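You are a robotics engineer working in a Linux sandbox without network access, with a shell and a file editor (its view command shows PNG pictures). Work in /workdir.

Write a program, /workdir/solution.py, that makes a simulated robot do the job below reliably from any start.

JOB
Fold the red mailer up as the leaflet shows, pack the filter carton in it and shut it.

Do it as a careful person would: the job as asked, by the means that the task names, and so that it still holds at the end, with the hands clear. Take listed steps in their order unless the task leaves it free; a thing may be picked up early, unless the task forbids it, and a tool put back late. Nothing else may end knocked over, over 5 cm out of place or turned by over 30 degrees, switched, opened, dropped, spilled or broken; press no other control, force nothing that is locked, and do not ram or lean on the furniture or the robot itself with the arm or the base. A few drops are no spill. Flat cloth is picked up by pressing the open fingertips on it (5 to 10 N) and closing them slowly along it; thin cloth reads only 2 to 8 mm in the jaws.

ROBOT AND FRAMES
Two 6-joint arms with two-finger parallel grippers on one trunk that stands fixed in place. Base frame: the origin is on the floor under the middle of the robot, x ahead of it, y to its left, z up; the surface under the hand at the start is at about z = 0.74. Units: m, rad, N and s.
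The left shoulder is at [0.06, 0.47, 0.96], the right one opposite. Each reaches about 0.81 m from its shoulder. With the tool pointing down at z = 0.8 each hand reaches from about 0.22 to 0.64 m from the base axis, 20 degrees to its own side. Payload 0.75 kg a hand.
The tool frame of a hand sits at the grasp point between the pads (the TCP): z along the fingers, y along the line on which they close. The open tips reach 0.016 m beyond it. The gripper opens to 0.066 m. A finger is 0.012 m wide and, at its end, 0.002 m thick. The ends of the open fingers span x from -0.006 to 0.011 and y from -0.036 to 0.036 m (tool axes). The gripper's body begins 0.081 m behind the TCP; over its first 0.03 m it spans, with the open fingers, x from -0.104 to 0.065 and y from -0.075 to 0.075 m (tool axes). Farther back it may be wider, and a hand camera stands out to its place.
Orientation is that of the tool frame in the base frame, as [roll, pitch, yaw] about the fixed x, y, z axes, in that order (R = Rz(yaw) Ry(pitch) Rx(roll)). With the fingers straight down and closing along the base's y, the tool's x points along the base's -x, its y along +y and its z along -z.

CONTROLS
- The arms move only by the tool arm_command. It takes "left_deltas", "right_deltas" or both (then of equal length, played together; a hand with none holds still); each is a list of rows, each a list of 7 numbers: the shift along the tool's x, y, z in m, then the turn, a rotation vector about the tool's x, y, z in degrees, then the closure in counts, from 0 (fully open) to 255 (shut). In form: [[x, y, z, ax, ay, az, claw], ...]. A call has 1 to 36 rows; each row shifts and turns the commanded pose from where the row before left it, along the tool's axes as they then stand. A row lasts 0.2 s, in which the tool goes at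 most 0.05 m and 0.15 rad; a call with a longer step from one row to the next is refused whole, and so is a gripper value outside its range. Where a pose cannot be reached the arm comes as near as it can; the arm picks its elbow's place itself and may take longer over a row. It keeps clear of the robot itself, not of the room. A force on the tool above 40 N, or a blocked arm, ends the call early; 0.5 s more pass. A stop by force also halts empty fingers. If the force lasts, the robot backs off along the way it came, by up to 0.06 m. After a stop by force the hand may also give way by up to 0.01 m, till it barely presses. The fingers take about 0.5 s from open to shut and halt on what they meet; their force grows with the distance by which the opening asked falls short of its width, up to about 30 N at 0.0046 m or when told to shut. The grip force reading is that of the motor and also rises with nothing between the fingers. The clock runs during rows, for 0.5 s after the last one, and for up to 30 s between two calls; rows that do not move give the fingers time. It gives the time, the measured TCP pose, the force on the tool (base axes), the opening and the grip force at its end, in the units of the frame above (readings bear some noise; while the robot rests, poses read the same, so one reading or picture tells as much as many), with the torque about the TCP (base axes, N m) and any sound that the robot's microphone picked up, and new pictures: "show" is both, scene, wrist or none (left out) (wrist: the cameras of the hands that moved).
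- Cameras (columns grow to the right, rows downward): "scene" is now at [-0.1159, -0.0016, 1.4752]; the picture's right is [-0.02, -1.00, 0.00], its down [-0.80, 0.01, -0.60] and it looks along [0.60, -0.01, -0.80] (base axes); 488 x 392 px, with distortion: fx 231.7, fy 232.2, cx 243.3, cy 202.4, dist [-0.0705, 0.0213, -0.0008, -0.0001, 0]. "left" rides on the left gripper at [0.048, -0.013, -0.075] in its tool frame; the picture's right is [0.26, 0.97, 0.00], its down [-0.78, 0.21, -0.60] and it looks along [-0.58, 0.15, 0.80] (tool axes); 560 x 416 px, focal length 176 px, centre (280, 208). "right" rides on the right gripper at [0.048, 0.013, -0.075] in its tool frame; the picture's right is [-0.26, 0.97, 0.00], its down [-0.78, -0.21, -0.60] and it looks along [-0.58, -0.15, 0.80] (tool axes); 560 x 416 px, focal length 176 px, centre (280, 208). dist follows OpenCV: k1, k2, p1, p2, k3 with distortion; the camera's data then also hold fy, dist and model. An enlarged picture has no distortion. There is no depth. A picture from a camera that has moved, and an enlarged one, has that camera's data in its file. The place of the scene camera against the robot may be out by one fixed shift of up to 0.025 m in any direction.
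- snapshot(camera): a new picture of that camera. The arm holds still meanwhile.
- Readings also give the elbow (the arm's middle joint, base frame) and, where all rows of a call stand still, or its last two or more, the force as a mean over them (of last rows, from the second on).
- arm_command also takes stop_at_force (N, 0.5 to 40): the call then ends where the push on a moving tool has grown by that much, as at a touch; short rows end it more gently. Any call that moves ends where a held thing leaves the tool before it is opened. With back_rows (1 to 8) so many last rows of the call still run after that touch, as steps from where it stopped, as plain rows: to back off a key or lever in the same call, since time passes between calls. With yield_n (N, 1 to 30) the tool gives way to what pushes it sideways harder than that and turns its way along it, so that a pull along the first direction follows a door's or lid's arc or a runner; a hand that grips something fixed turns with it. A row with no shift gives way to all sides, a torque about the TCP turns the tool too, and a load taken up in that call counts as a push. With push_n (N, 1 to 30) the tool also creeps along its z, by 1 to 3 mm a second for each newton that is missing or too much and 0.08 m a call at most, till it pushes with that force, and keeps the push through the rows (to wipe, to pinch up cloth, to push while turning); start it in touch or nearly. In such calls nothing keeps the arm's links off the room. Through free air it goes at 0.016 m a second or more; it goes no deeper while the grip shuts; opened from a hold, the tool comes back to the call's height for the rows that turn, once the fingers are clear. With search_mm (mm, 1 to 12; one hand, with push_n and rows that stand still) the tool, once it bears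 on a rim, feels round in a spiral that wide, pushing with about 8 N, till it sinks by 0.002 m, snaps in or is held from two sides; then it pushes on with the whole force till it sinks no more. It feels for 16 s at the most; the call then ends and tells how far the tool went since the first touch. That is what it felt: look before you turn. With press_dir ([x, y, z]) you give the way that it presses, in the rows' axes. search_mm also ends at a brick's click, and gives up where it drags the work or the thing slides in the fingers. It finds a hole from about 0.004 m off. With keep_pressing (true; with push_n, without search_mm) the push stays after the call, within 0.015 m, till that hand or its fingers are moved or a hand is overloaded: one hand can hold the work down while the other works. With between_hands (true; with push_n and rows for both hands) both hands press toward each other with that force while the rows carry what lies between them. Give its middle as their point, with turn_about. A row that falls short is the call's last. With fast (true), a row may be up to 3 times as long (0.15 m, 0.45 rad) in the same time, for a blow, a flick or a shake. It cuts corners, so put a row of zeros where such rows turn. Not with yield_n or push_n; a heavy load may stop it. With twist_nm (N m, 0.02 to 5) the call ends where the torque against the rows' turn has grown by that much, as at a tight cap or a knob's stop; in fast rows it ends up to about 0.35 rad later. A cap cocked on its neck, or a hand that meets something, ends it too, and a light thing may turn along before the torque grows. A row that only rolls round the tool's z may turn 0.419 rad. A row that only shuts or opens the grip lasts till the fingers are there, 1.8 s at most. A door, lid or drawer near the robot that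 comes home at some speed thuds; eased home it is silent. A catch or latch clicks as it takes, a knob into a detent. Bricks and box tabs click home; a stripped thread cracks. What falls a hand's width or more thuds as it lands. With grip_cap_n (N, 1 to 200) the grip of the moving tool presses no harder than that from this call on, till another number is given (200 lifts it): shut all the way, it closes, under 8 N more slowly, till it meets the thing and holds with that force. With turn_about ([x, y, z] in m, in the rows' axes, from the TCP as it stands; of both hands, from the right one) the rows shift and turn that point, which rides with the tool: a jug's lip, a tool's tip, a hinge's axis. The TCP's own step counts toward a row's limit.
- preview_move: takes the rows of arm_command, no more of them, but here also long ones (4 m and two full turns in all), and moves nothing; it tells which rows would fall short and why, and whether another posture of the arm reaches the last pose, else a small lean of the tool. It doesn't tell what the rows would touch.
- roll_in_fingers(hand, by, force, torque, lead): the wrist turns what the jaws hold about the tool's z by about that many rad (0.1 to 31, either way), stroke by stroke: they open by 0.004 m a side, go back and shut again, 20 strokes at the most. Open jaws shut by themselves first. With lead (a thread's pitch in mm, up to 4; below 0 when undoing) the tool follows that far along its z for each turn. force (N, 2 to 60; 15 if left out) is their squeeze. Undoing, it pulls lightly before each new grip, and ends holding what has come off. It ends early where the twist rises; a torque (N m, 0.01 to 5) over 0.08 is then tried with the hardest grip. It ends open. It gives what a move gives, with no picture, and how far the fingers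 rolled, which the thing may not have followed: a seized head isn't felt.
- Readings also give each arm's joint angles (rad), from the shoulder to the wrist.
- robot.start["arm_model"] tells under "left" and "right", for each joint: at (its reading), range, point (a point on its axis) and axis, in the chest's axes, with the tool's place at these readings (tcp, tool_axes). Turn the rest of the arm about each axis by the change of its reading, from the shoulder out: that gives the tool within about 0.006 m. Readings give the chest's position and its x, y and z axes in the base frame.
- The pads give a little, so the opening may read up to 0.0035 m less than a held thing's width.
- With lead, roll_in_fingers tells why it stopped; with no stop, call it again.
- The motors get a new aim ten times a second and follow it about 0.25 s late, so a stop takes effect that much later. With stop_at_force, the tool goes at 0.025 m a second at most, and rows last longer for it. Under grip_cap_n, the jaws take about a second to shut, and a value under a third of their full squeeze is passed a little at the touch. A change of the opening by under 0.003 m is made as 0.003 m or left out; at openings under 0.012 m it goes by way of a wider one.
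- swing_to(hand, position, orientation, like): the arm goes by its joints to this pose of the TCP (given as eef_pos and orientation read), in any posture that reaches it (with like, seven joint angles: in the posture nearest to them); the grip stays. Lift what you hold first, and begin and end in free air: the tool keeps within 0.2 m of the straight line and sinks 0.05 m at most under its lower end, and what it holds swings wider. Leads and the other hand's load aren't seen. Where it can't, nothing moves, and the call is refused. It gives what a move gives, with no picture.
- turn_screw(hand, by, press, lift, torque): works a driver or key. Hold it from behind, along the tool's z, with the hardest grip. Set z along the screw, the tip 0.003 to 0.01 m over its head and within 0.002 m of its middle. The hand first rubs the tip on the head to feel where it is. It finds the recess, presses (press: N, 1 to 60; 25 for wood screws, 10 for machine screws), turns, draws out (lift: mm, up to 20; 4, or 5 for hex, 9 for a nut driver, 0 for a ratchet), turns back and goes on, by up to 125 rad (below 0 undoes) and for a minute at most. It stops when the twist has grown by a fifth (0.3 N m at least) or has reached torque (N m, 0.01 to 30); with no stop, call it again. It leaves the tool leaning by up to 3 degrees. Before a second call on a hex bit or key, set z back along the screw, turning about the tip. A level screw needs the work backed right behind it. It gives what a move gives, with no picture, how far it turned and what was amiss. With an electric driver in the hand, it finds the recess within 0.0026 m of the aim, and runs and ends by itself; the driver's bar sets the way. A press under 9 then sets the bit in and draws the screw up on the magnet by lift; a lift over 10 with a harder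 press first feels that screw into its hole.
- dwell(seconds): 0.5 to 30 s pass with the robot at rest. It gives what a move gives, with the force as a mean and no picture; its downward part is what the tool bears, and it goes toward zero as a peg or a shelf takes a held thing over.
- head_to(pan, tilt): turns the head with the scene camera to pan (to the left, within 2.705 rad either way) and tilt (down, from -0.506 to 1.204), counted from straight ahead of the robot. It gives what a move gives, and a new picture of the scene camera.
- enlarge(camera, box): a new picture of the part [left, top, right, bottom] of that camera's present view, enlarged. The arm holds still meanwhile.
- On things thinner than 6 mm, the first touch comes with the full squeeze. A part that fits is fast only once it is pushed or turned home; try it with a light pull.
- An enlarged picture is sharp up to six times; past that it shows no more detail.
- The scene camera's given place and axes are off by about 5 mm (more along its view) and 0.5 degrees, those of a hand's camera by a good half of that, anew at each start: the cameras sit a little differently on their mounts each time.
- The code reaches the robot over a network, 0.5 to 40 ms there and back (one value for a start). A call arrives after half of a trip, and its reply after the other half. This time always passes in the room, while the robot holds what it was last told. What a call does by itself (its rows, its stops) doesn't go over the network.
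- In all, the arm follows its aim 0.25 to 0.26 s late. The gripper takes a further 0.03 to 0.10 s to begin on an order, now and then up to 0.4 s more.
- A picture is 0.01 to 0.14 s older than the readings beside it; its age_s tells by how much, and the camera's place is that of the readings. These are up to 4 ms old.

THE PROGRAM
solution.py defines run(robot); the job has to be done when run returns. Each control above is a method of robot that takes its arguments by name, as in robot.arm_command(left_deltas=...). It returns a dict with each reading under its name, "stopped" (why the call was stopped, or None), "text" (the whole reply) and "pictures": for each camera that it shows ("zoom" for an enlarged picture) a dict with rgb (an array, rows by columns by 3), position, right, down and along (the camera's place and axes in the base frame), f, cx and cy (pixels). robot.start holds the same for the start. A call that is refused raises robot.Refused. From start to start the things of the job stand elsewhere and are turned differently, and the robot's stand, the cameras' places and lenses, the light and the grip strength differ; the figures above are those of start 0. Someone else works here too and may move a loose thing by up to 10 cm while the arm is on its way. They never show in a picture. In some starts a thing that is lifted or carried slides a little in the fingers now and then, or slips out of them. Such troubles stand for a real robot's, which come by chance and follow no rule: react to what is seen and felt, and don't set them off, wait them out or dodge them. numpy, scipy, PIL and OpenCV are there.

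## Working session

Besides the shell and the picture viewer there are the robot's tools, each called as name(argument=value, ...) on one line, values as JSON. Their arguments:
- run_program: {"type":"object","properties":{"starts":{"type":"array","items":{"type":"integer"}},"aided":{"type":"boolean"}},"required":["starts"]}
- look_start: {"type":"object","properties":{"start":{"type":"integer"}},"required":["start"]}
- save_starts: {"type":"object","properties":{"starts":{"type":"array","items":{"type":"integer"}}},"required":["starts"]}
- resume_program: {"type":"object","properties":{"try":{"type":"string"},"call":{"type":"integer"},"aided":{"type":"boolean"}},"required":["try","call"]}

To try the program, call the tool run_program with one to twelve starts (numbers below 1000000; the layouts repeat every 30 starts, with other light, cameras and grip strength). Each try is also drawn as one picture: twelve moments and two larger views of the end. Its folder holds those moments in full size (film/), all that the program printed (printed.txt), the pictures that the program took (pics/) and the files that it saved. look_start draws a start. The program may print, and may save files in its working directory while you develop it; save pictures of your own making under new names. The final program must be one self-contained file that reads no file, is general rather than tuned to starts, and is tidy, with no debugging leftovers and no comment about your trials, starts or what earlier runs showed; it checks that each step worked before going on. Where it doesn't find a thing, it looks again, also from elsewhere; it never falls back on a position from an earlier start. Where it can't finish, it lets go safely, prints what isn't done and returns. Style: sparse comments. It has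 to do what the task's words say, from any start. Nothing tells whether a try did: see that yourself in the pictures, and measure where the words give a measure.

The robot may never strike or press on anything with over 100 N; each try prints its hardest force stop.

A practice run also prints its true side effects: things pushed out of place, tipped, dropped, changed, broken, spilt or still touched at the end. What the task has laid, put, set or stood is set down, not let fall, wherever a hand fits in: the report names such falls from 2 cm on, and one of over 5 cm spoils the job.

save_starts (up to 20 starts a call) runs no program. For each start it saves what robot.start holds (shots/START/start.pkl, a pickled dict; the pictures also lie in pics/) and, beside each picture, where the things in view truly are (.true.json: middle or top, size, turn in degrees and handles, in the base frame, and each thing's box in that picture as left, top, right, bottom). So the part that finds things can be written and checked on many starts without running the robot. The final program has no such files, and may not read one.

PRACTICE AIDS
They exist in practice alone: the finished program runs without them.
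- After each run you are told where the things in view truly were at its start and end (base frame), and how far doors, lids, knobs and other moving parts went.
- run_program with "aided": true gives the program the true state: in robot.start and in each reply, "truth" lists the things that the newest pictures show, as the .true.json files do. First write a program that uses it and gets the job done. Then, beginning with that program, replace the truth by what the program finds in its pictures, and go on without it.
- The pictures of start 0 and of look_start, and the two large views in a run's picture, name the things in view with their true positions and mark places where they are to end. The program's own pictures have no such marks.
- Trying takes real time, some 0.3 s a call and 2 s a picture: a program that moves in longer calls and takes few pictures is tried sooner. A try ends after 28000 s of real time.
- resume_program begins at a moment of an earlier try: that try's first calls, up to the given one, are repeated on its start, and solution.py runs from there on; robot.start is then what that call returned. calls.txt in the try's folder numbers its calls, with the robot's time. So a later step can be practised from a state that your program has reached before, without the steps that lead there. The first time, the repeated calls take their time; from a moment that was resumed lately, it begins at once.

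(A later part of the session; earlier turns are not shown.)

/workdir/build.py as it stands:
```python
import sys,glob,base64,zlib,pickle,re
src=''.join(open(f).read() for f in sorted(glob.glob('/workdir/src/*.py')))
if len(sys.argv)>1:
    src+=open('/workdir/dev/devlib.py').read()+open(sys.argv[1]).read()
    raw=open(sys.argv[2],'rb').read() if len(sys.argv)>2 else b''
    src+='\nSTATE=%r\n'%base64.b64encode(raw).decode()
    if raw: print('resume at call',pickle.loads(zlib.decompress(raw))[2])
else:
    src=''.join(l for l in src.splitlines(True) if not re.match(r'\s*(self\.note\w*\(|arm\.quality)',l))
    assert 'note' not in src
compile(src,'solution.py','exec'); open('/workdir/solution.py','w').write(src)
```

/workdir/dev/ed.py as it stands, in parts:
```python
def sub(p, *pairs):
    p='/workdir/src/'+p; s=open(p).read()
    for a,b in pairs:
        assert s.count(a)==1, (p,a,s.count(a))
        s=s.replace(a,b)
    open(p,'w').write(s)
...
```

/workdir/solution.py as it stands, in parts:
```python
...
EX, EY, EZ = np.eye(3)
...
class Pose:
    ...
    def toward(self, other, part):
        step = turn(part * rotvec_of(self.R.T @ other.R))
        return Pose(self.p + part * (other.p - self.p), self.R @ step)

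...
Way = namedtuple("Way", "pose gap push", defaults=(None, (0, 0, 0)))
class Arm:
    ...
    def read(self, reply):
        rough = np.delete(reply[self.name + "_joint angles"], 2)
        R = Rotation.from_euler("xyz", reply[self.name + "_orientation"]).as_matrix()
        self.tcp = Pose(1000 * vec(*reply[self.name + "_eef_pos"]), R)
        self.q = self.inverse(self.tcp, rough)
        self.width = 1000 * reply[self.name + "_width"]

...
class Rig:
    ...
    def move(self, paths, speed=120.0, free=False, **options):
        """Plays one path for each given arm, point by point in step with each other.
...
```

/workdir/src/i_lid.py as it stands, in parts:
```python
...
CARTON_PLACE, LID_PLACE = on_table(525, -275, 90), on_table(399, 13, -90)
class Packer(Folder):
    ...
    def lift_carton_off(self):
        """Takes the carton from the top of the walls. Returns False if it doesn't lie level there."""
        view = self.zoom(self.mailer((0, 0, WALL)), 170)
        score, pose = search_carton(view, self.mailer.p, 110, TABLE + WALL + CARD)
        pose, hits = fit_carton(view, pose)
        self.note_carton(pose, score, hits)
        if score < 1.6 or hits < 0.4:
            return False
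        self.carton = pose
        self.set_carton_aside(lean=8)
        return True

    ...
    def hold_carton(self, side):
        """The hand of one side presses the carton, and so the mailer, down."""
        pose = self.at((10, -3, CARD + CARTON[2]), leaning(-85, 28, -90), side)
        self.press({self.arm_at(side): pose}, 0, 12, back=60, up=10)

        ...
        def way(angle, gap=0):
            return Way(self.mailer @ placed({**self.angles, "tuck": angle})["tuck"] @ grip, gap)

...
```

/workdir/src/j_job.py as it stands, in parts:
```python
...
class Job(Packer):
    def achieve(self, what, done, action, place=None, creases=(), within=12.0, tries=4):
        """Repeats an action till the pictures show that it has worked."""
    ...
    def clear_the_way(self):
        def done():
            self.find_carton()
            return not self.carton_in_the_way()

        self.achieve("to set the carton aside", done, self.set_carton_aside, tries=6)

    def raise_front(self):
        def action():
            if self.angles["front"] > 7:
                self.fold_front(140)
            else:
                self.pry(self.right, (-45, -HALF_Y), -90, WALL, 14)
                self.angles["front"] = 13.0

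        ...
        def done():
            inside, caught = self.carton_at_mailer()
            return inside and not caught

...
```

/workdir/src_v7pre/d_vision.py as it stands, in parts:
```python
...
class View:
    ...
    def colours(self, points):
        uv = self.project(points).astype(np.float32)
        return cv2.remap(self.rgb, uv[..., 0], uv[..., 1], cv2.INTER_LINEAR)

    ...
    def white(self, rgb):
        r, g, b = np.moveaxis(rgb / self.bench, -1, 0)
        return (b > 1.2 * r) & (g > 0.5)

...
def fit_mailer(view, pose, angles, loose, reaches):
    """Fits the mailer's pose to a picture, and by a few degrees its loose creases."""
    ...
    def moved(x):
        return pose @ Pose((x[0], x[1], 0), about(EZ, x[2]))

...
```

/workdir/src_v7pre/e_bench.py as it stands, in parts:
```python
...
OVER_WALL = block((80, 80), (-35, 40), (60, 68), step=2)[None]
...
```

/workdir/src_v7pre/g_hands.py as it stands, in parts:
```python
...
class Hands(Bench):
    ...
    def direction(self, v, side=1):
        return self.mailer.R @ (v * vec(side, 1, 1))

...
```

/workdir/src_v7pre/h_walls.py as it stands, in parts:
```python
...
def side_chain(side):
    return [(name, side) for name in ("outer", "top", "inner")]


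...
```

resume_program(try="067_start73", call=308, aided=true)

```text
start 73: the program ran to its end; ended at 782 s after 31 calls; force stops 0; side effects: filter carton was let fall 5 cm into its place; picture: runs/077_start73/film.png
truly, at the start (base frame, m): red mailer middle [0.401, -0.014, 0.741], turned 135.0 degrees; filter carton middle [0.397, -0.32, 0.754], turned 63.0 degrees; red mailer inside top [0.398, -0.017, 0.743], turned 135.0 degrees; red mailer right outer wall middle [0.319, 0.067, 0.741], turned to -0.0 degrees (shut 90.0, open 0.0); red mailer right wall top middle [0.298, 0.088, 0.741], turned to -0.0 degrees (shut 90.0, open 0.0); red mailer right front ear middle [0.378, 0.116, 0.741], turned to -0.0 degrees (shut 90.0, open 0.0); red mailer right inner wall middle [0.277, 0.108, 0.741], turned to -0.0 degrees (shut 90.0, open 0.0); red mailer right back ear middle [0.271, 0.007, 0.741], turned to 0.0 degrees (shut 90.0, open 0.0); red mailer front wall middle [0.455, 0.042, 0.741], turned to 0.0 degrees (shut 90.0, open 0.0); red mailer back wall middle [0.346, -0.07, 0.741], turned to -0.0 degrees (shut 90.0, open 0.0); red mailer right lid wing middle [0.224, -0.057, 0.741], turned to -0.0 degrees (shut 90.0, open 0.0); red mailer lid middle [0.293, -0.124, 0.741], turned to -0.0 degrees (shut 90.0, open 0.0); red mailer left outer wall middle [0.483, -0.095, 0.741], turned to -0.0 degrees (shut 90.0, open 0.0); red mailer left front ear middle [0.531, -0.034, 0.741], turned to -0.0 degrees (shut 90.0, open 0.0); red mailer left back ear middle [0.424, -0.144, 0.741], turned to 0.0 degrees (shut 90.0, open 0.0); red mailer left lid wing middle [0.361, -0.192, 0.741], turned to 0.0 degrees (shut 90.0, open 0.0)
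truly, at the end (base frame, m): red mailer middle [0.401, 0.017, 0.741], turned -88.0 degrees; filter carton middle [0.409, -0.006, 0.768], turned 167.0 degrees; red mailer inside top [0.405, 0.017, 0.743], turned -88.0 degrees; red mailer left lid wing middle [0.447, 0.114, 0.845], turned to 7.6 degrees (shut 90.0, open 0.0); red mailer left wall top middle [0.398, 0.102, 0.795], turned to 83.8 degrees (shut 90.0, open 0.0); red mailer right lid wing middle [0.456, -0.078, 0.845], turned to 0.2 degrees (shut 90.0, open 0.0); red mailer left outer wall middle [0.398, 0.105, 0.768], turned to 89.5 degrees (shut 90.0, open 0.0); red mailer left inner wall middle [0.398, 0.098, 0.77], turned to 95.4 degrees (shut 90.0, open 0.0); red mailer right wall top middle [0.404, -0.069, 0.795], turned to 83.7 degrees (shut 90.0, open 0.0); red mailer right outer wall middle [0.404, -0.072, 0.768], turned to 89.5 degrees (shut 90.0, open 0.0); hair towel middle [0.476, 0.476, 0.763], its own corners [[0.456, 0.467, 0.745], [0.582, 0.379, 0.748], [0.567, 0.56, 0.745], [0.365, 0.612, 0.745]], 33% lying open; red mailer right inner wall middle [0.404, -0.065, 0.77], turned to 95.5 degrees (shut 90.0, open 0.0); red mailer right back ear middle [0.433, -0.067, 0.767], turned to 89.4 degrees (shut 90.0, open 0.0); red mailer tuck flap middle [0.447, 0.018, 0.916], turned to 15.1 degrees (shut 90.0, open 0.0); red mailer lid middle [0.453, 0.018, 0.844], turned to 0.6 degrees (shut 90.0, open 0.0); red mailer front wall middle [0.35, 0.015, 0.768], turned to 89.6 degrees (shut 90.0, open 0.0)
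truly, parts that move: red mailer right outer wall turns from 90 (shut) to 0 (open) degrees: -0 at the start, -0 to 89.5 on the way, 89.5 at the end; red mailer right wall top turns from 90 (shut) to 0 (open) degrees: -0 at the start, -0 to 83.7 on the way, 83.7 at the end; red mailer right front ear turns from 90 (shut) to 0 (open) degrees: -0 at the start, -0 to 89.4 on the way, 89.4 at the end; red mailer right inner wall turns from 90 (shut) to 0 (open) degrees: -0 at the start, -0 to 95.5 on the way, 95.5 at the end; red mailer right back ear turns from 90 (shut) to 0 (open) degrees: 0 at the start, 0 to 89.4 on the way, 89.4 at the end; red mailer front wall turns from 90 (shut) to 0 (open) degrees: 0 at the start, 0 to 89.6 on the way, 89.6 at the end; red mailer back wall turns from 90 (shut) to 0 (open) degrees: -0 at the start, -0 to 89.4 on the way, 89.4 at the end; red mailer right lid wing turns from 90 (shut) to 0 (open) degrees: -0 at the start, -0.2 to 0.3 on the way, 0.2 at the end
Broke off trying to pack the carton: stopped in row 14 (right hand): the held thing left the tool; INJECTED
stages done; robot s 779.5
```

```bash
cd /workdir && cut -c1-200 $(ls -d runs/* | tail -1)/log.txt | tail -n +9 | head -60
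```

```text
   JUMP 317 filter carton [0.523, -0.273, 0.754] 91.0 -> [0.525, -0.272, 0.771] 91.0 0 hands [[0.2961, 0.3094, 0.9549], [0.5219, -0.2692, 0.7856]]
   JUMP 318 filter carton [0.525, -0.272, 0.771] 91.0 -> [0.436, -0.259, 0.775] 3.0 14 hands [[0.2961, 0.3094, 0.9549], [0.4312, -0.2487, 0.7905]]
INJECT 14 16 [([0.408, -0.019, 0.793], -81.0, 90)]
   JUMP 320 filter carton [0.436, -0.259, 0.775] 3.0 -> [0.408, -0.019, 0.793] -81.0 90 hands [[0.2961, 0.3094, 0.9549], [0.3605, -0.0187, 0.8603]]
   STOPPED 320 stopped in row 14 (right hand): the held thing left the tool;  [296.1 309.4 954.9] [360.5 -18.7 860.3]
[320] stopped: stopped in row 14 (right hand): the held thing left the tool; INJECTED  | d[-0.1 -1. ] 1 z1 t0 
[323] t746 SEEN [403.8  13. ] -89 h0.93 front=90 back=89 tuck=15 Louter=90 Lwing=8 Router=90 | off[-0.1 -0.9] 0.7 
[324] carton in the box 1.57 [53.7 48.7  2.7] -55 [1]  | d[-0.1 -0.9] 1 z1 t0 
[324] == to pack the carton  | d[-0.1 -0.9] 1 z1 t0 
[325] carton in the box 1.57 [53.7 48.7  2.7] -55 [1]  | d[-0.1 -0.9] 1 z1 t0 
[326] CARTON [396.9 -23.5] -141 s1.60 h0.44 off[-12.2   8.8] 60.5
[330] gripped l [-46.1 -50.3  31.8] err[3.9 1.4 0.4] rot[ 0.3 -0.6  0.1] F[-0.1  0.7  1.9] w2.0 | d[-0.1  1.1] 1 z1 t0 
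   JUMP 333 filter carton [0.409, -0.019, 0.793] -81.0 -> [0.409, -0.006, 0.768] -5.0 90 hands [[0.3483, 0.0741, 0.7839], [0.3949, -0.0576, 0.8059]]
[333] nudged r [64.3  6.2 62.2] err[0.3 1.2 0.2] rot[-0.5 -0.1 -0.2] F[ 2.4 -3.   2.1] w0.0 | d[-0.1  1.1] 1 z2 t0 front=90
[338] t780 SEEN [405.6  12.7] -88 h0.95 front=90 back=89 tuck=15 Louter=90 Lwing=8 Router=90 | off[-0.5 -0.7] 0.5 
[339] carton in the box 1.69 [ 5.4 14.9  2.7] 94 []  | d[-0.5 -0.7] 0 z1 t0 
== checkpoint 7 at call 339, t=779.5
END [0.409, -0.006, 0.768] 167.0 90
done: calls 339 real 79
```

```bash
cd /workdir && python3 - <<'E'
exec(open('dev/ed.py').read())
sub('i_lid.py',('if score < 1.6 or hits < 0.4:','if score < 1.85 or hits < 0.45:'))
E
python3 build.py && awk 'length>120{print FILENAME": "FNR": "$0}' solution.py; wc -l solution.py; python3 -m pyflakes solution.py 2>&1 | head; grep -n "#" solution.py | grep -v -- "-----"
```

```text
solution.py: 796:         body, band, ring = (np.float32(m / m.sum()) for m in ((outside < 0) & ~band, band, (outside > 0) & (outside < 10)))
solution.py: 1023:         caught = [side for side in (-1, 1) if view.white(view.colours(self.mailer(OVER_WALL * (side, 1, 1)))).mean() > 0.1]
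solution.py: 1079:         self.move({arm: [Way(pose, None, -EZ * force * part) for part in (0, 0.5, 1)] for arm, pose in poses.items()}, 40)
solution.py: 1142:         self.move({arm: [Way(self.mailer.toward(goal, part) @ grip) for part in np.linspace(0, 1, 7)[1:]]}, 90, free=True)
solution.py: 1275:         self.move({self.left: [way(-15, 160, 58, 72), way(-10, 130, 68, 78), way(-2, 100, 68, 78), way(10, 80, 62, 72)]}, 60)
solution.py: 1319:         scores = [fit_mailer(view, self.mailer, {**self.angles, **chain}, side_chain(side), (5, 3)).score for chain in chains]
solution.py: 1454:         over, entering = (put.moved(-put.R[:, 2] * back - self.direction(EY * ahead)) for back, ahead in ((80, 18), (48, 9)))
solution.py: 1690:             self.achieve("to fold the lid's flaps in", lambda: self.angles["tuck"] > 40 and self.angles["wing", side] > 76,
1714 solution.py
python3.13: No module named pyflakes
114:TIP = Pose((3.5, 0, 16))  # midway between the ends of the fingers
116:STIFFNESS = vec(150, 330, 280, 30, 90, 15)  # N m / rad
117:DROOP = np.radians([0, 0.2, 0.12, 0.6, 0.2, 1.4])  # per N m of gravity
118:PLAY = np.radians([0.19, 0.47, 0.43, 0.16, 0.24, 0.18])  # half the band in which friction holds a joint
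131:# The hand's shape, counted from the fingertips.
137:# A point of a path: the pose of the fingertips, their opening and the force they exert.
315:            # Joints that reverse first take up their play, while the hand stands still.
353:            # A flap that slides out between the fingers ends the call too, and that does no harm.
372:CARD = 2.7  # thickness
376:# A panel as it lies in the flat blank: the point and the axis of its crease, and its corners.
377:# cuts lists the sides, by their first corner, that are the blank's outline, slits those cut within it.
554:        return fall * (outside > 0.7 * inside)  # a black finger in front of the card makes no edge
833:        self.loose = list(CREASES)  # the creases that nothing holds yet
1174:# Where the mailer has to lie for the hands to get at the front wall, at the back wall and at the rest.
1335:        # The other hand tips the mailer, so that a finger fits under the flat wall.
1453:        # High up, the hand keeps to the front, where it passes the tuck flap.
```

```bash
cd /workdir && cat src/h_walls.py
```

```text
# ---------------------------------------------------------------- folding

# Where the mailer has to lie for the hands to get at the front wall, at the back wall and at the rest.
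FRONT_PLACE, BACK_PLACE, TRAY_PLACE = on_table(372, -50, 0), on_table(343, -30, -32), on_table(408, 12, -90)


def sprung(peak):
    """The angle by which a crease springs back."""
    return min(peak, 4.6 + 0.46 * peak, 68.0)


def ear(side, end):
    return ("front ear" if end < 0 else "back ear"), side


def side_chain(side):
    return [(name, side) for name in ("outer", "top", "inner")]


class Folder(Hands):
    def pry(self, arm, crease, azimuth, length, grip, top=39):
        """Bends a flat flap up a little: one finger stands behind its crease, the other clamps its edge."""
        out, crease = heading(azimuth), vec(*crease, 0)

        def pose(point, tilt, across):
            return self.at(point - across * (out * cos(tilt) + EZ * sin(tilt)), leaning(azimuth, -tilt, 0))

        def outer(distance, z, tilt):
            return pose(crease + out * distance + EZ * z, tilt, gap / 2)

        gap, down = min(65.0, length + 9), -EZ * (grip + 3)
        self.reach({arm: outer(length + 6, 10, -8)}, gap)
        self.move({arm: [Way(outer(length + 6, 1, -8)), Way(outer(length + 6, 1, -8), None, -2 * EZ),
                         Way(outer(length - 1, 1, -8), None, self.direction(-2 * out - 2 * EZ)),
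                         Way(outer(length - 1, 1, -2.4), None, down)]}, 25)
        self.note("pressed", arm)
        self.move({arm: [Way(outer(length - 1, 1, -2.4), 0, down)]}, 20, grip_cap_n=grip)
        self.note("clamped", arm)
        pivot = crease - out * 3 + EZ * (CARD + 1)
        path = [Way(pose(pivot, angle - 3, -length / 2 - 2), 0, down) for angle in np.linspace(3, top, 14)]
        self.move({arm: path[:1]}, 40)
        self.move({arm: path[1:]}, 40)
        self.note("pried", arm)
        last = path[-1].pose
        loose = last.moved(EZ * 3)
        self.move({arm: [Way(last, 0), Way(loose, gap), Way(loose), Way(loose),
                         Way(loose.moved(-last.R[:, 2] * 25 + self.direction(out * 3)))]}, 60)
        self.move({arm: [Way(Pose(last.p + EZ * 70, path[0].pose.R))]}, 120, free=True, grip_cap_n=200)

    def arc(self, side, x, angle, R, radius=46.0, force=0.06):
        """Closed fingers behind the front (-1) or the back wall (1) as it stands at an angle."""
        out = EY * side
        along, normal = out * cos(angle) + EZ * sin(angle), out * sin(angle) - EZ * cos(angle)
        slope = np.degrees(np.arctan2(-R[2, 2], -side * R[1, 2])) + 22
        face = along if angle > slope else out * cos(slope) + EZ * sin(slope)
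        corner = vec(x, side * HALF_Y, CARD / 2) + along * WALL - face * (WALL - radius) + normal * CARD / 2
        tip = corner + 2 * R[:, 1] * np.sign(R[:, 1] @ normal) + abs(R[:, 0] @ normal) * 4 * normal
        return Way(self.at(tip, R), 0, self.mailer.R @ normal * -force * sprung(angle) * 46 / radius)

    def set_crease(self, arm, arc, start, peak, wait=13):
        """Folds a flap past its place, waits for the crease to take, and lets it spring back."""
        self.move({arm: [arc(angle) for angle in np.linspace(start, peak - 12, 16)]}, 60)
        self.move({arm: [arc(angle) for angle in np.linspace(peak - 9, peak, 4)]}, 30)
        self.note("peak", arm)
        self.take(self.robot.dwell(seconds=wait))
        self.note("dwelt", arm)
        self.move({arm: [Way(arc(angle).pose) for angle in np.linspace(peak, 70, 8)]}, 90)
        self.note("released", arm)

    def fold_front(self, peak):
        self.press({self.left: self.at((-35, 25, CARD + 2), leaning(90, 30, 90))}, 60, 14)
        R = leaning(-85, 35, 0)
        self.reach({self.right: self.at((-35, -116, 4), R)}, 0)
        self.move({self.right: [Way(self.at((-35, -102, 3), R))]}, 40)
        self.set_crease(self.right, lambda angle: self.arc(-1, -35, angle, R), 15, peak)
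        self.angles["front"] = 85.0
        self.leave(self.left, self.right)

    def hold_side_wall(self):
        self.press({self.right: self.at((131, -15, CARD + 1), leaning(-12, 36, -90))}, 0, 16)

    def lift_lid(self, peak=76):
        """Raises the lid on the flat of one open finger under the tuck flap, which bends the back wall's crease."""
        def way(point, lean):
            R = leaning(90, lean, 0)
            return Way(self.at(point + OPEN / 2 * R[:, 1] * np.sign(R[2, 1]), R))

        def arc(angle, radius=36):
            give = min(angle, 20)
            bent = {"back": angle, "lid": self.angles["lid"] + 0.55 * give, "tuck": self.angles["tuck"] + 0.15 * give}
            point = placed(bent)["tuck"]((-20, 204.3 + radius + angle / 40, -CARD / 2))
            return way(point, np.interp(angle, (0, 20), (55, 68)))

        self.hold_side_wall()
        start = self.angles["back"]
        under = placed(self.angles)["tuck"]((-20, 204.3 + 36, 0)) * (1, 1, 0) + 3 * EZ
        self.reach({self.left: way(under + (0, 22, 2), 55).pose}, OPEN)
        self.move({self.left: [way(under, 55)]}, 40)
        self.note("under", self.left)
        self.move({self.left: [arc(angle) for angle in np.linspace(start + 2, peak, 16)]}, 70)
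        self.note("lifted", self.left)
        self.move({self.left: [arc(angle) for angle in np.linspace(peak, 26, 7)] + [arc(26, 70)]}, 110)
        self.note("lowered", self.left)
        self.angles["back"] = 34.0
        self.leave(self.left, self.right, back=30, up=30)

    def fold_back(self, peak):
        def way(x, y, z, lean):
            return Way(self.at((x, y, z), leaning(90, lean, 0)))

        self.hold_side_wall()
        self.reach({self.left: way(-20, 215, 58, 70).pose}, 0, back=45, up=0)
        self.move({self.left: [way(-15, 160, 58, 72), way(-10, 130, 68, 78), way(-2, 100, 68, 78), way(10, 80, 62, 72)]}, 60)
        self.note("in", self.left)

        def arc(angle):
            return self.arc(1, 20, angle, leaning(90, np.interp(angle, (70, 150), (68, 48)), 0), 64)

        self.set_crease(self.left, arc, 80, peak)
        self.angles["back"] = 83.0
        self.leave(self.left, self.right, back=70, up=20)

    def hold_floor(self, side):
        """The hand of one side presses the floor down."""
        self.press({self.arm_at(side): self.at((25, -16, CARD + 1), leaning(0, 18, -90), side)}, 0, 12, back=70, up=10)

    def fold_ear(self, side, end, peak, radius=31.0, height=28.0):
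        """Sweeps the front (-1) or the back ear (1) of one side in."""
        arm = self.arm_at(side)
        wall = self.angles["front" if end < 0 else "back"]
        hinge = vec(85, end * (HALF_Y + height * cos(wall)), height)

        def arc(angle):
            azimuth = np.interp(angle, (0, 140), (10, -22) if end > 0 else (-5, 0))
            R = leaning(azimuth, np.interp(angle, (0, 140), (45, 52 if end > 0 else 47)), azimuth - 90)
            along, normal = vec(cos(angle), -end * sin(angle), 0), vec(sin(angle), end * cos(angle), 0)
            tip = hinge + along * radius + normal * (CARD / 2 + 5 * abs(R[:, 0] @ normal) + 2 * abs(R[:, 1] @ normal))
            return Way(self.at(tip, R, side), 0, self.direction(-0.025 * sprung(max(angle, 0)) * normal, side))

        self.reach({arm: arc(-25).pose}, 0, back=40, up=0)
        self.note("at ear", arm)
        self.set_crease(arm, arc, -10, peak)
        self.angles[ear(side, end)] = 85.0
        self.leave(arm, back=50, up=0)

    def straighten(self, side, end):
        """Pushes the front (-1) or the back wall (1) upright, till its ears stand on the floor."""
        arm, R = self.arm_at(side), leaning(0, 46, -70)
        stroke = ((100, 112, 100), (100, 48, 100)) if end > 0 else ((70, -84, 38), (70, -58, 38))
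        away, home = (self.at(point, R, side) for point in stroke)
        self.reach({arm: away}, 0, back=50, up=0)
        self.move({arm: [Way(home, None, self.direction(-end * EY))]}, 40)
        self.note("upright", arm)
        self.move({arm: [Way(away)]}, 90)
        self.leave(arm, back=50, up=0)

    def check_raised(self, side):
        view = self.zoom(*self.framing(self.body()))
        chains = [dict(zip(side_chain(side), angles)) for angles in ((0, 0, 0), (10, 6, 5), (13, 8, 7), (16, 10, 8))]
        scores = [fit_mailer(view, self.mailer, {**self.angles, **chain}, side_chain(side), (5, 3)).score for chain in chains]
        self.note("raised %s" % np.round(scores))
        if scores[0] == max(scores):
            raise Stopped("the side wall is not on the finger")

    def roll_side(self, side, y=-17.0):
        """Raises an outer wall, rolls the inner wall over it and presses its tab home."""
        arm, holder = self.arm_at(side), self.arm_at(-side)

        def way(outer, top, inner, lean, gap, radius=37.0, force=0.0):
            frame = placed({("outer", 1): outer, ("top", 1): top, ("inner", 1): inner})["inner", 1]
            R = leaning(0, lean, np.interp(outer, (0, 70), (-175, -90)))
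            tip = frame((148.2 + radius, y, -CARD / 2 - 1))
            if outer + top + inner < 95:
                tip = frame((199.3, y, 0)) - 11 * EZ
            return Way(self.at(tip + gap / 2 * R[:, 1], R, side), gap, self.direction(force * frame.R[:, 2], side))

        # The other hand tips the mailer, so that a finger fits under the flat wall.
        grip = self.grasp_front(-side, 50, 30, 25)
        tipped = Pose((-side * HALF_X, 0, 3), about(EY, -6 * side)) @ Pose((side * HALF_X, 0, 0))
        self.move({holder: [Way(self.mailer @ tipped @ grip)]}, 40)
        self.note("lifted", holder)
        R = leaning(0, 40, -175)
        self.reach({arm: self.at((216, y, 13), R, side)}, 0)
        self.move({arm: [Way(self.at((194, y, 13), R, side))]}, 40)
        self.move({arm: [way(14, 4, 3, 40, 0), way(19, 7, 5, 38, 0)],
                   holder: [Way(self.mailer @ grip), Way(self.mailer @ grip, None, -5 * EZ)]}, 30)
        self.note("down", arm)
        self.check_raised(side)
        self.move({arm: [way(*stage) for stage in (
            (26, 10, 8, 34, 0), (40, 11, 10, 30, 0), (55, 11, 10, 24, 0), (70, 11, 10, 20, 0, 40),
            (88, 12, 10, 18, 0, 39, 1), (90, 25, 12, 18, 30, 38, 2), (90, 40, 12, 18, 50, 37, 3),
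            (90, 60, 12, 18, 58, 37, 3), (90, 80, 12, 18, 58, 37, 3), (90, 100, 12, 18, 52, 37, 3),
            (90, 115, 15, 16, 44, 37, 3))]}, 40)
        self.note("over", arm)
        self.release(holder)
        self.park(holder)
        self.move({arm: [way(90, 115, 30, 10, 36, 37, 2)]}, 30)
        self.take(self.robot.dwell(seconds=6))
        self.note("dwelt", arm)
        self.move({arm: [way(90, 100, 55, 2, 28, 37, 2), way(90, 95, 66, -4, 23, 36, 1)]}, 30)
        self.note("rolled", arm)
        seated = self.seat_tab(side, y)
        self.release(arm, 26 if seated else OPEN)
        chain = side_chain(side)
        self.angles.update(zip(chain, (90.0, 82.0, 97.0) if seated else (50.0, 53.0, 44.0)))
        if seated:
            self.angles.update(dict.fromkeys(["front", "back", ear(side, -1), ear(side, 1)], 89.0))
            self.loose = [name for name in self.loose if name not in (*chain[1:], ear(side, -1), ear(side, 1))]

    def seat_tab(self, side, y):
        """Squeezes a double wall shut and strokes it down in a light grip till its tab clicks into the floor."""
        arm = self.arm_at(side)

        def way(x, z, lean, gap, force=0.0):
            return Way(self.at((x, y, z), leaning(0, lean, -90), side), gap, -force * EZ)

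        self.sounds = []
        for stage in ((82, 24, -1, 15), (84, 24, 3, 9), (84.5, 24, 0, 0)):
            self.move({arm: [way(*stage)] * 2}, 30)
            self.note("squeezed", arm)
        if not 6.5 < arm.width < 11.5:
            return False
        for grip in (12, 15, 18):
            self.move({arm: [way(84.5, 24, 0, 13, 3)] * 2}, 30)
            self.note("eased", arm)
            self.move({arm: [way(84.5, 24, 0, 0, 6)] * 6}, 30, grip_cap_n=grip)
            self.note("pinched", arm)
            for z, force in ((23, 12), (21, 16), (18, 19), (15, 21), (12, 22), (10, 25)):
                home = "click" in self.sounds and force > 20
                self.move({arm: [way(84.5, z, 0, 0, force)]}, 20)
                self.note("down %d" % force, arm)
                if home:
                    break
            if "click" in self.sounds:
                return True
            self.move({arm: [way(84.5, 16, 0, 0), way(84.5, 16, 0, 13), way(84.5, 16, 0, 13)]}, 30)
        return False
```

```bash
cd /workdir && python3 - <<'E'
exec(open('dev/ed.py').read())
sub('d_vision.py',
('''        body, band, ring = (np.float32(m / m.sum()) for m in ((outside < 0) & ~band, band, (outside > 0) & (outside < 10)))
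''','''        masks = ((outside < 0) & ~band, band, (outside > 0) & (outside < 10))
        body, band, ring = (np.float32(mask / mask.sum()) for mask in masks)
'''))
sub('e_bench.py',
('''        caught = [side for side in (-1, 1) if view.white(view.colours(self.mailer(OVER_WALL * (side, 1, 1)))).mean() > 0.1]
''','''        caught = [side for side in (-1, 1)
                  if view.white(view.colours(self.mailer(OVER_WALL * (side, 1, 1)))).mean() > 0.1]
'''))
sub('g_hands.py',
('''        self.move({arm: [Way(pose, None, -EZ * force * part) for part in (0, 0.5, 1)] for arm, pose in poses.items()}, 40)
''','''        self.move({arm: [Way(pose, None, -EZ * force * part) for part in (0, 0.5, 1)]
                   for arm, pose in poses.items()}, 40)
'''),
('''        self.move({arm: [Way(self.mailer.toward(goal, part) @ grip) for part in np.linspace(0, 1, 7)[1:]]}, 90, free=True)
''','''        path = [Way(self.mailer.toward(goal, part) @ grip) for part in np.linspace(0, 1, 7)[1:]]
        self.move({arm: path}, 90, free=True)
'''))
sub('h_walls.py',
('''        self.move({self.left: [way(-15, 160, 58, 72), way(-10, 130, 68, 78), way(-2, 100, 68, 78), way(10, 80, 62, 72)]}, 60)
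''','''        under_lid = [way(-15, 160, 58, 72), way(-10, 130, 68, 78), way(-2, 100, 68, 78), way(10, 80, 62, 72)]
        self.move({self.left: under_lid}, 60)
'''),
('''        scores = [fit_mailer(view, self.mailer, {**self.angles, **chain}, side_chain(side), (5, 3)).score for chain in chains]
''','''        scores = [fit_mailer(view, self.mailer, {**self.angles, **chain}, side_chain(side), (5, 3)).score
                  for chain in chains]
'''))
sub('i_lid.py',
('''        over, entering = (put.moved(-put.R[:, 2] * back - self.direction(EY * ahead)) for back, ahead in ((80, 18), (48, 9)))
''','''        over, entering = (put.moved(-put.R[:, 2] * back - self.direction(EY * ahead))
                          for back, ahead in ((80, 18), (48, 9)))
'''))
sub('j_job.py',
('''            def action():
                self.hold_carton(-side)
''','''            def done():
                return self.angles["tuck"] > 40 and self.angles["wing", side] > 76

            def action():
                self.hold_carton(-side)
'''),
('''            self.achieve("to fold the lid's flaps in", lambda: self.angles["tuck"] > 40 and self.angles["wing", side] > 76,
                         action, LID_PLACE, ["lid", "tuck", ("wing", side)], within=18)
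''','''            self.achieve("to fold the lid's flaps in", done, action, LID_PLACE, ["lid", "tuck", ("wing", side)],
                         within=18)
'''))
E
python3 build.py && awk 'length>120{print FILENAME": "FNR": "$0}' solution.py; python3 -c "import solution" && cp solution.py clean_v7.py && rm -rf src_v7pre && cp -r src src_v7
```

```text
(no output)
```

run_program(starts=[120,121,122,123,124,125,126,127,128,129,130,131])

```text
start 120: the program ran to its end; ended at 977 s after 389 calls; force stops 0; side effects: none; picture: runs/078_start120/film.png
truly, at the start (base frame, m): red mailer middle [0.32, -0.027, 0.741], turned -107.0 degrees; filter carton middle [0.502, -0.26, 0.754], turned -161.0 degrees; red mailer inside top [0.323, -0.028, 0.743], turned -107.0 degrees; red mailer front wall middle [0.245, -0.004, 0.741], turned to 0.0 degrees (shut 90.0, open 0.0); red mailer left front ear middle [0.278, 0.098, 0.741], turned to -0.0 degrees (shut 90.0, open 0.0); red mailer left outer wall middle [0.353, 0.083, 0.741], turned to -0.0 degrees (shut 90.0, open 0.0); red mailer left wall top middle [0.362, 0.112, 0.741], turned to -0.0 degrees (shut 90.0, open 0.0); red mailer left inner wall middle [0.37, 0.139, 0.741], turned to -0.0 degrees (shut 90.0, open 0.0); red mailer left back ear middle [0.424, 0.053, 0.741], turned to 0.0 degrees (shut 90.0, open 0.0); red mailer back wall middle [0.394, -0.05, 0.741], turned to -0.0 degrees (shut 90.0, open 0.0); red mailer right front ear middle [0.215, -0.107, 0.741], turned to -0.0 degrees (shut 90.0, open 0.0); red mailer right outer wall middle [0.286, -0.137, 0.741], turned to -0.0 degrees (shut 90.0, open 0.0); red mailer right inner wall middle [0.269, -0.193, 0.741],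 turned to -0.0 degrees (shut 90.0, open 0.0); red mailer right back ear middle [0.361, -0.152, 0.741], turned to 0.0 degrees (shut 90.0, open 0.0); red mailer right wall top middle [0.277, -0.165, 0.741], turned to -0.0 degrees (shut 90.0, open 0.0); red mailer right lid wing middle [0.44, -0.164, 0.741], turned to 0.0 degrees (shut 90.0, open 0.0)
truly, at the end (base frame, m): red mailer middle [0.392, 0.001, 0.741], turned -93.0 degrees; filter carton middle [0.399, 0.001, 0.757], turned 177.0 degrees; red mailer inside top [0.396, 0.001, 0.743], turned -93.0 degrees; hair towel middle [0.376, 0.476, 0.763], its own corners [[0.356, 0.467, 0.745], [0.482, 0.379, 0.748], [0.467, 0.56, 0.745], [0.265, 0.612, 0.745]], 33% lying open; red mailer left wall top middle [0.397, 0.086, 0.795], turned to 83.3 degrees (shut 90.0, open 0.0); red mailer right wall top middle [0.388, -0.084, 0.795], turned to 84.3 degrees (shut 90.0, open 0.0); red mailer left front ear middle [0.367, 0.088, 0.767], turned to 89.4 degrees (shut 90.0, open 0.0); red mailer left outer wall middle [0.397, 0.09, 0.768], turned to 89.5 degrees (shut 90.0, open 0.0); red mailer right front ear middle [0.358, -0.082, 0.767], turned to 89.4 degrees (shut 90.0, open 0.0); red mailer left inner wall middle [0.396, 0.083, 0.77], turned to 95.9 degrees (shut 90.0, open 0.0); red mailer right outer wall middle [0.387, -0.087, 0.768], turned to 89.5 degrees (shut 90.0, open 0.0); red mailer left lid wing middle [0.397, 0.078, 0.773], turned to 89.4 degrees (shut 90.0, open 0.0); red mailer right inner wall middle [0.388, -0.08, 0.769], turned to 94.9 degrees (shut 90.0, open 0.0); red mailer right lid wing middle [0.389, -0.076, 0.773], turned to 88.9 degrees (shut 90.0, open 0.0); red mailer left back ear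 middle [0.425, 0.085, 0.766], turned to 89.4 degrees (shut 90.0, open 0.0); red mailer right back ear middle [0.416, -0.085, 0.766], turned to 89.4 degrees (shut 90.0, open 0.0)
truly, parts that move: red mailer front wall turns from 90 (shut) to 0 (open) degrees: 0 at the start, 0 to 140.7 on the way, 89.3 at the end; red mailer left front ear turns from 90 (shut) to 0 (open) degrees: -0 at the start, -12.5 to 145.4 on the way, 89.4 at the end; red mailer left outer wall turns from 90 (shut) to 0 (open) degrees: -0 at the start, -0 to 90.4 on the way, 89.5 at the end; red mailer left wall top turns from 90 (shut) to 0 (open) degrees: -0 at the start, -0 to 95.4 on the way, 83.3 at the end; red mailer left inner wall turns from 90 (shut) to 0 (open) degrees: -0 at the start, -0 to 108.3 on the way, 95.9 at the end; red mailer left back ear turns from 90 (shut) to 0 (open) degrees: 0 at the start, -15.9 to 148.1 on the way, 89.4 at the end; red mailer back wall turns from 90 (shut) to 0 (open) degrees: -0 at the start, -0.1 to 143.5 on the way, 91.2 at the end; red mailer right front ear turns from 90 (shut) to 0 (open) degrees: -0 at the start, -12.5 to 142.1 on the way, 89.4 at the end
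The mailer is folded, packed and shut.

start 121: the program ran to its end; ended at 990 s after 403 calls; force stops 0; side effects: none; picture: runs/078_start121/film.png
truly, at the start (base frame, m): red mailer middle [0.376, 0.095, 0.741], turned 138.0 degrees; filter carton middle [0.298, -0.257, 0.754], turned 150.0 degrees; red mailer inside top [0.373, 0.092, 0.743], turned 138.0 degrees; red mailer right outer wall middle [0.291, 0.173, 0.741], turned to -0.0 degrees (shut 90.0, open 0.0); red mailer front wall middle [0.428, 0.152, 0.741], turned to 0.0 degrees (shut 90.0, open 0.0); red mailer right wall top middle [0.269, 0.193, 0.741], turned to -0.0 degrees (shut 90.0, open 0.0); red mailer right front ear middle [0.348, 0.224, 0.741], turned to -0.0 degrees (shut 90.0, open 0.0); red mailer back wall middle [0.323, 0.037, 0.741], turned to -0.0 degrees (shut 90.0, open 0.0); red mailer right back ear middle [0.245, 0.111, 0.741], turned to 0.0 degrees (shut 90.0, open 0.0); red mailer right inner wall middle [0.247, 0.212, 0.741], turned to 0.0 degrees (shut 90.0, open 0.0); red mailer left lid wing middle [0.342, -0.084, 0.741], turned to 0.0 degrees (shut 90.0, open 0.0); red mailer right lid wing middle [0.2, 0.046, 0.741], turned to 0.0 degrees (shut 90.0, open 0.0); red mailer lid middle [0.271, -0.019, 0.741], turned to -0.0 degrees (shut 90.0, open 0.0); red mailer left outer wall middle [0.461, 0.017, 0.741], turned to -0.0 degrees (shut 90.0, open 0.0); red mailer left back ear middle [0.403, -0.034, 0.741], turned to 0.0 degrees (shut 90.0, open 0.0); red mailer left front ear middle [0.507, 0.079, 0.741], turned to -0.0 degrees (shut 90.0, open 0.0)
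truly, at the end (base frame, m): red mailer middle [0.386, 0.022, 0.741], turned -93.0 degrees; red mailer inside top [0.39, 0.022, 0.743], turned -93.0 degrees; red mailer left wall top middle [0.39, 0.107, 0.795], turned to 83.8 degrees (shut 90.0, open 0.0); red mailer left front ear middle [0.361, 0.109, 0.767], turned to 89.4 degrees (shut 90.0, open 0.0); red mailer left outer wall middle [0.39, 0.111, 0.768], turned to 89.5 degrees (shut 90.0, open 0.0); red mailer right wall top middle [0.381, -0.063, 0.795], turned to 83.7 degrees (shut 90.0, open 0.0); red mailer left inner wall middle [0.39, 0.104, 0.77], turned to 95.4 degrees (shut 90.0, open 0.0); red mailer left lid wing middle [0.391, 0.1, 0.773], turned to 89.0 degrees (shut 90.0, open 0.0); hair towel middle [0.376, 0.526, 0.763], its own corners [[0.356, 0.517, 0.745], [0.482, 0.429, 0.748], [0.467, 0.61, 0.745], [0.265, 0.662, 0.745]], 33% lying open; red mailer left back ear middle [0.419, 0.106, 0.766], turned to 89.4 degrees (shut 90.0, open 0.0); red mailer right front ear middle [0.352, -0.061, 0.767], turned to 89.4 degrees (shut 90.0, open 0.0); red mailer right outer wall middle [0.381, -0.066, 0.768], turned to 89.5 degrees (shut 90.0, open 0.0); red mailer right inner wall middle [0.382, -0.059, 0.77], turned to 95.5 degrees (shut 90.0, open 0.0); red mailer right lid wing middle [0.383, -0.054, 0.773], turned to 90.6 degrees (shut 90.0, open 0.0); red mailer lid middle [0.386, 0.022, 0.792], turned to 91.5 degrees (shut 90.0, open 0.0); red mailer front wall middle [0.334, 0.025, 0.768], turned to 89.3 degrees (shut 90.0, open 0.0)
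truly, parts that move: red mailer right outer wall turns from 90 (shut) to 0 (open) degrees: -0 at the start, -0.1 to 90.3 on the way, 89.5 at the end; red mailer front wall turns from 90 (shut) to 0 (open) degrees: 0 at the start, 0 to 141.1 on the way, 89.3 at the end; red mailer right wall top turns from 90 (shut) to 0 (open) degrees: -0 at the start, -0 to 98.2 on the way, 83.7 at the end; red mailer right front ear turns from 90 (shut) to 0 (open) degrees: -0 at the start, -13.3 to 140.8 on the way, 89.4 at the end; red mailer back wall turns from 90 (shut) to 0 (open) degrees: -0 at the start, -0.1 to 144.3 on the way, 91.2 at the end; red mailer right back ear turns from 90 (shut) to 0 (open) degrees: 0 at the start, -18.2 to 141.1 on the way, 89.4 at the end; red mailer right inner wall turns from 90 (shut) to 0 (open) degrees: 0 at the start, 0 to 108.4 on the way, 95.5 at the end; red mailer left lid wing turns from 90 (shut) to 0 (open) degrees: 0 at the start, 0 to 149.4 on the way, 89 at the end
The mailer is folded, packed and shut.

start 122: the program ran to its end; ended at 961 s after 384 calls; force stops 0; side effects: none; picture: runs/078_start122/film.png
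truly, at the start (base frame, m): red mailer middle [0.416, -0.071, 0.741], turned -38.0 degrees; filter carton middle [0.428, -0.268, 0.754], turned 60.0 degrees; red mailer inside top [0.419, -0.068, 0.743], turned -38.0 degrees; red mailer right front ear middle [0.454, -0.197, 0.741], turned to -0.0 degrees (shut 90.0, open 0.0); red mailer left wall top middle [0.302, 0.017, 0.741], turned to -0.0 degrees (shut 90.0, open 0.0); red mailer left inner wall middle [0.279, 0.035, 0.741], turned to -0.0 degrees (shut 90.0, open 0.0); red mailer left outer wall middle [0.325, -0.001, 0.741], turned to -0.0 degrees (shut 90.0, open 0.0); red mailer left front ear middle [0.285, -0.066, 0.741], turned to -0.0 degrees (shut 90.0, open 0.0); red mailer front wall middle [0.369, -0.133, 0.741], turned to 0.0 degrees (shut 90.0, open 0.0); red mailer left back ear middle [0.378, 0.055, 0.741], turned to 0.0 degrees (shut 90.0, open 0.0); red mailer right outer wall middle [0.507, -0.142, 0.741], turned to -0.0 degrees (shut 90.0, open 0.0); red mailer right wall top middle [0.531, -0.16, 0.741], turned to -0.0 degrees (shut 90.0, open 0.0); red mailer right inner wall middle [0.554, -0.178, 0.741], turned to -0.0 degrees (shut 90.0, open 0.0); red mailer back wall middle [0.464, -0.009, 0.741], turned to -0.0 degrees (shut 90.0, open 0.0); red mailer left lid wing middle [0.435, 0.11, 0.741], turned to 0.0 degrees (shut 90.0, open 0.0); red mailer lid middle [0.511, 0.051, 0.741], turned to -0.0 degrees (shut 90.0, open 0.0)
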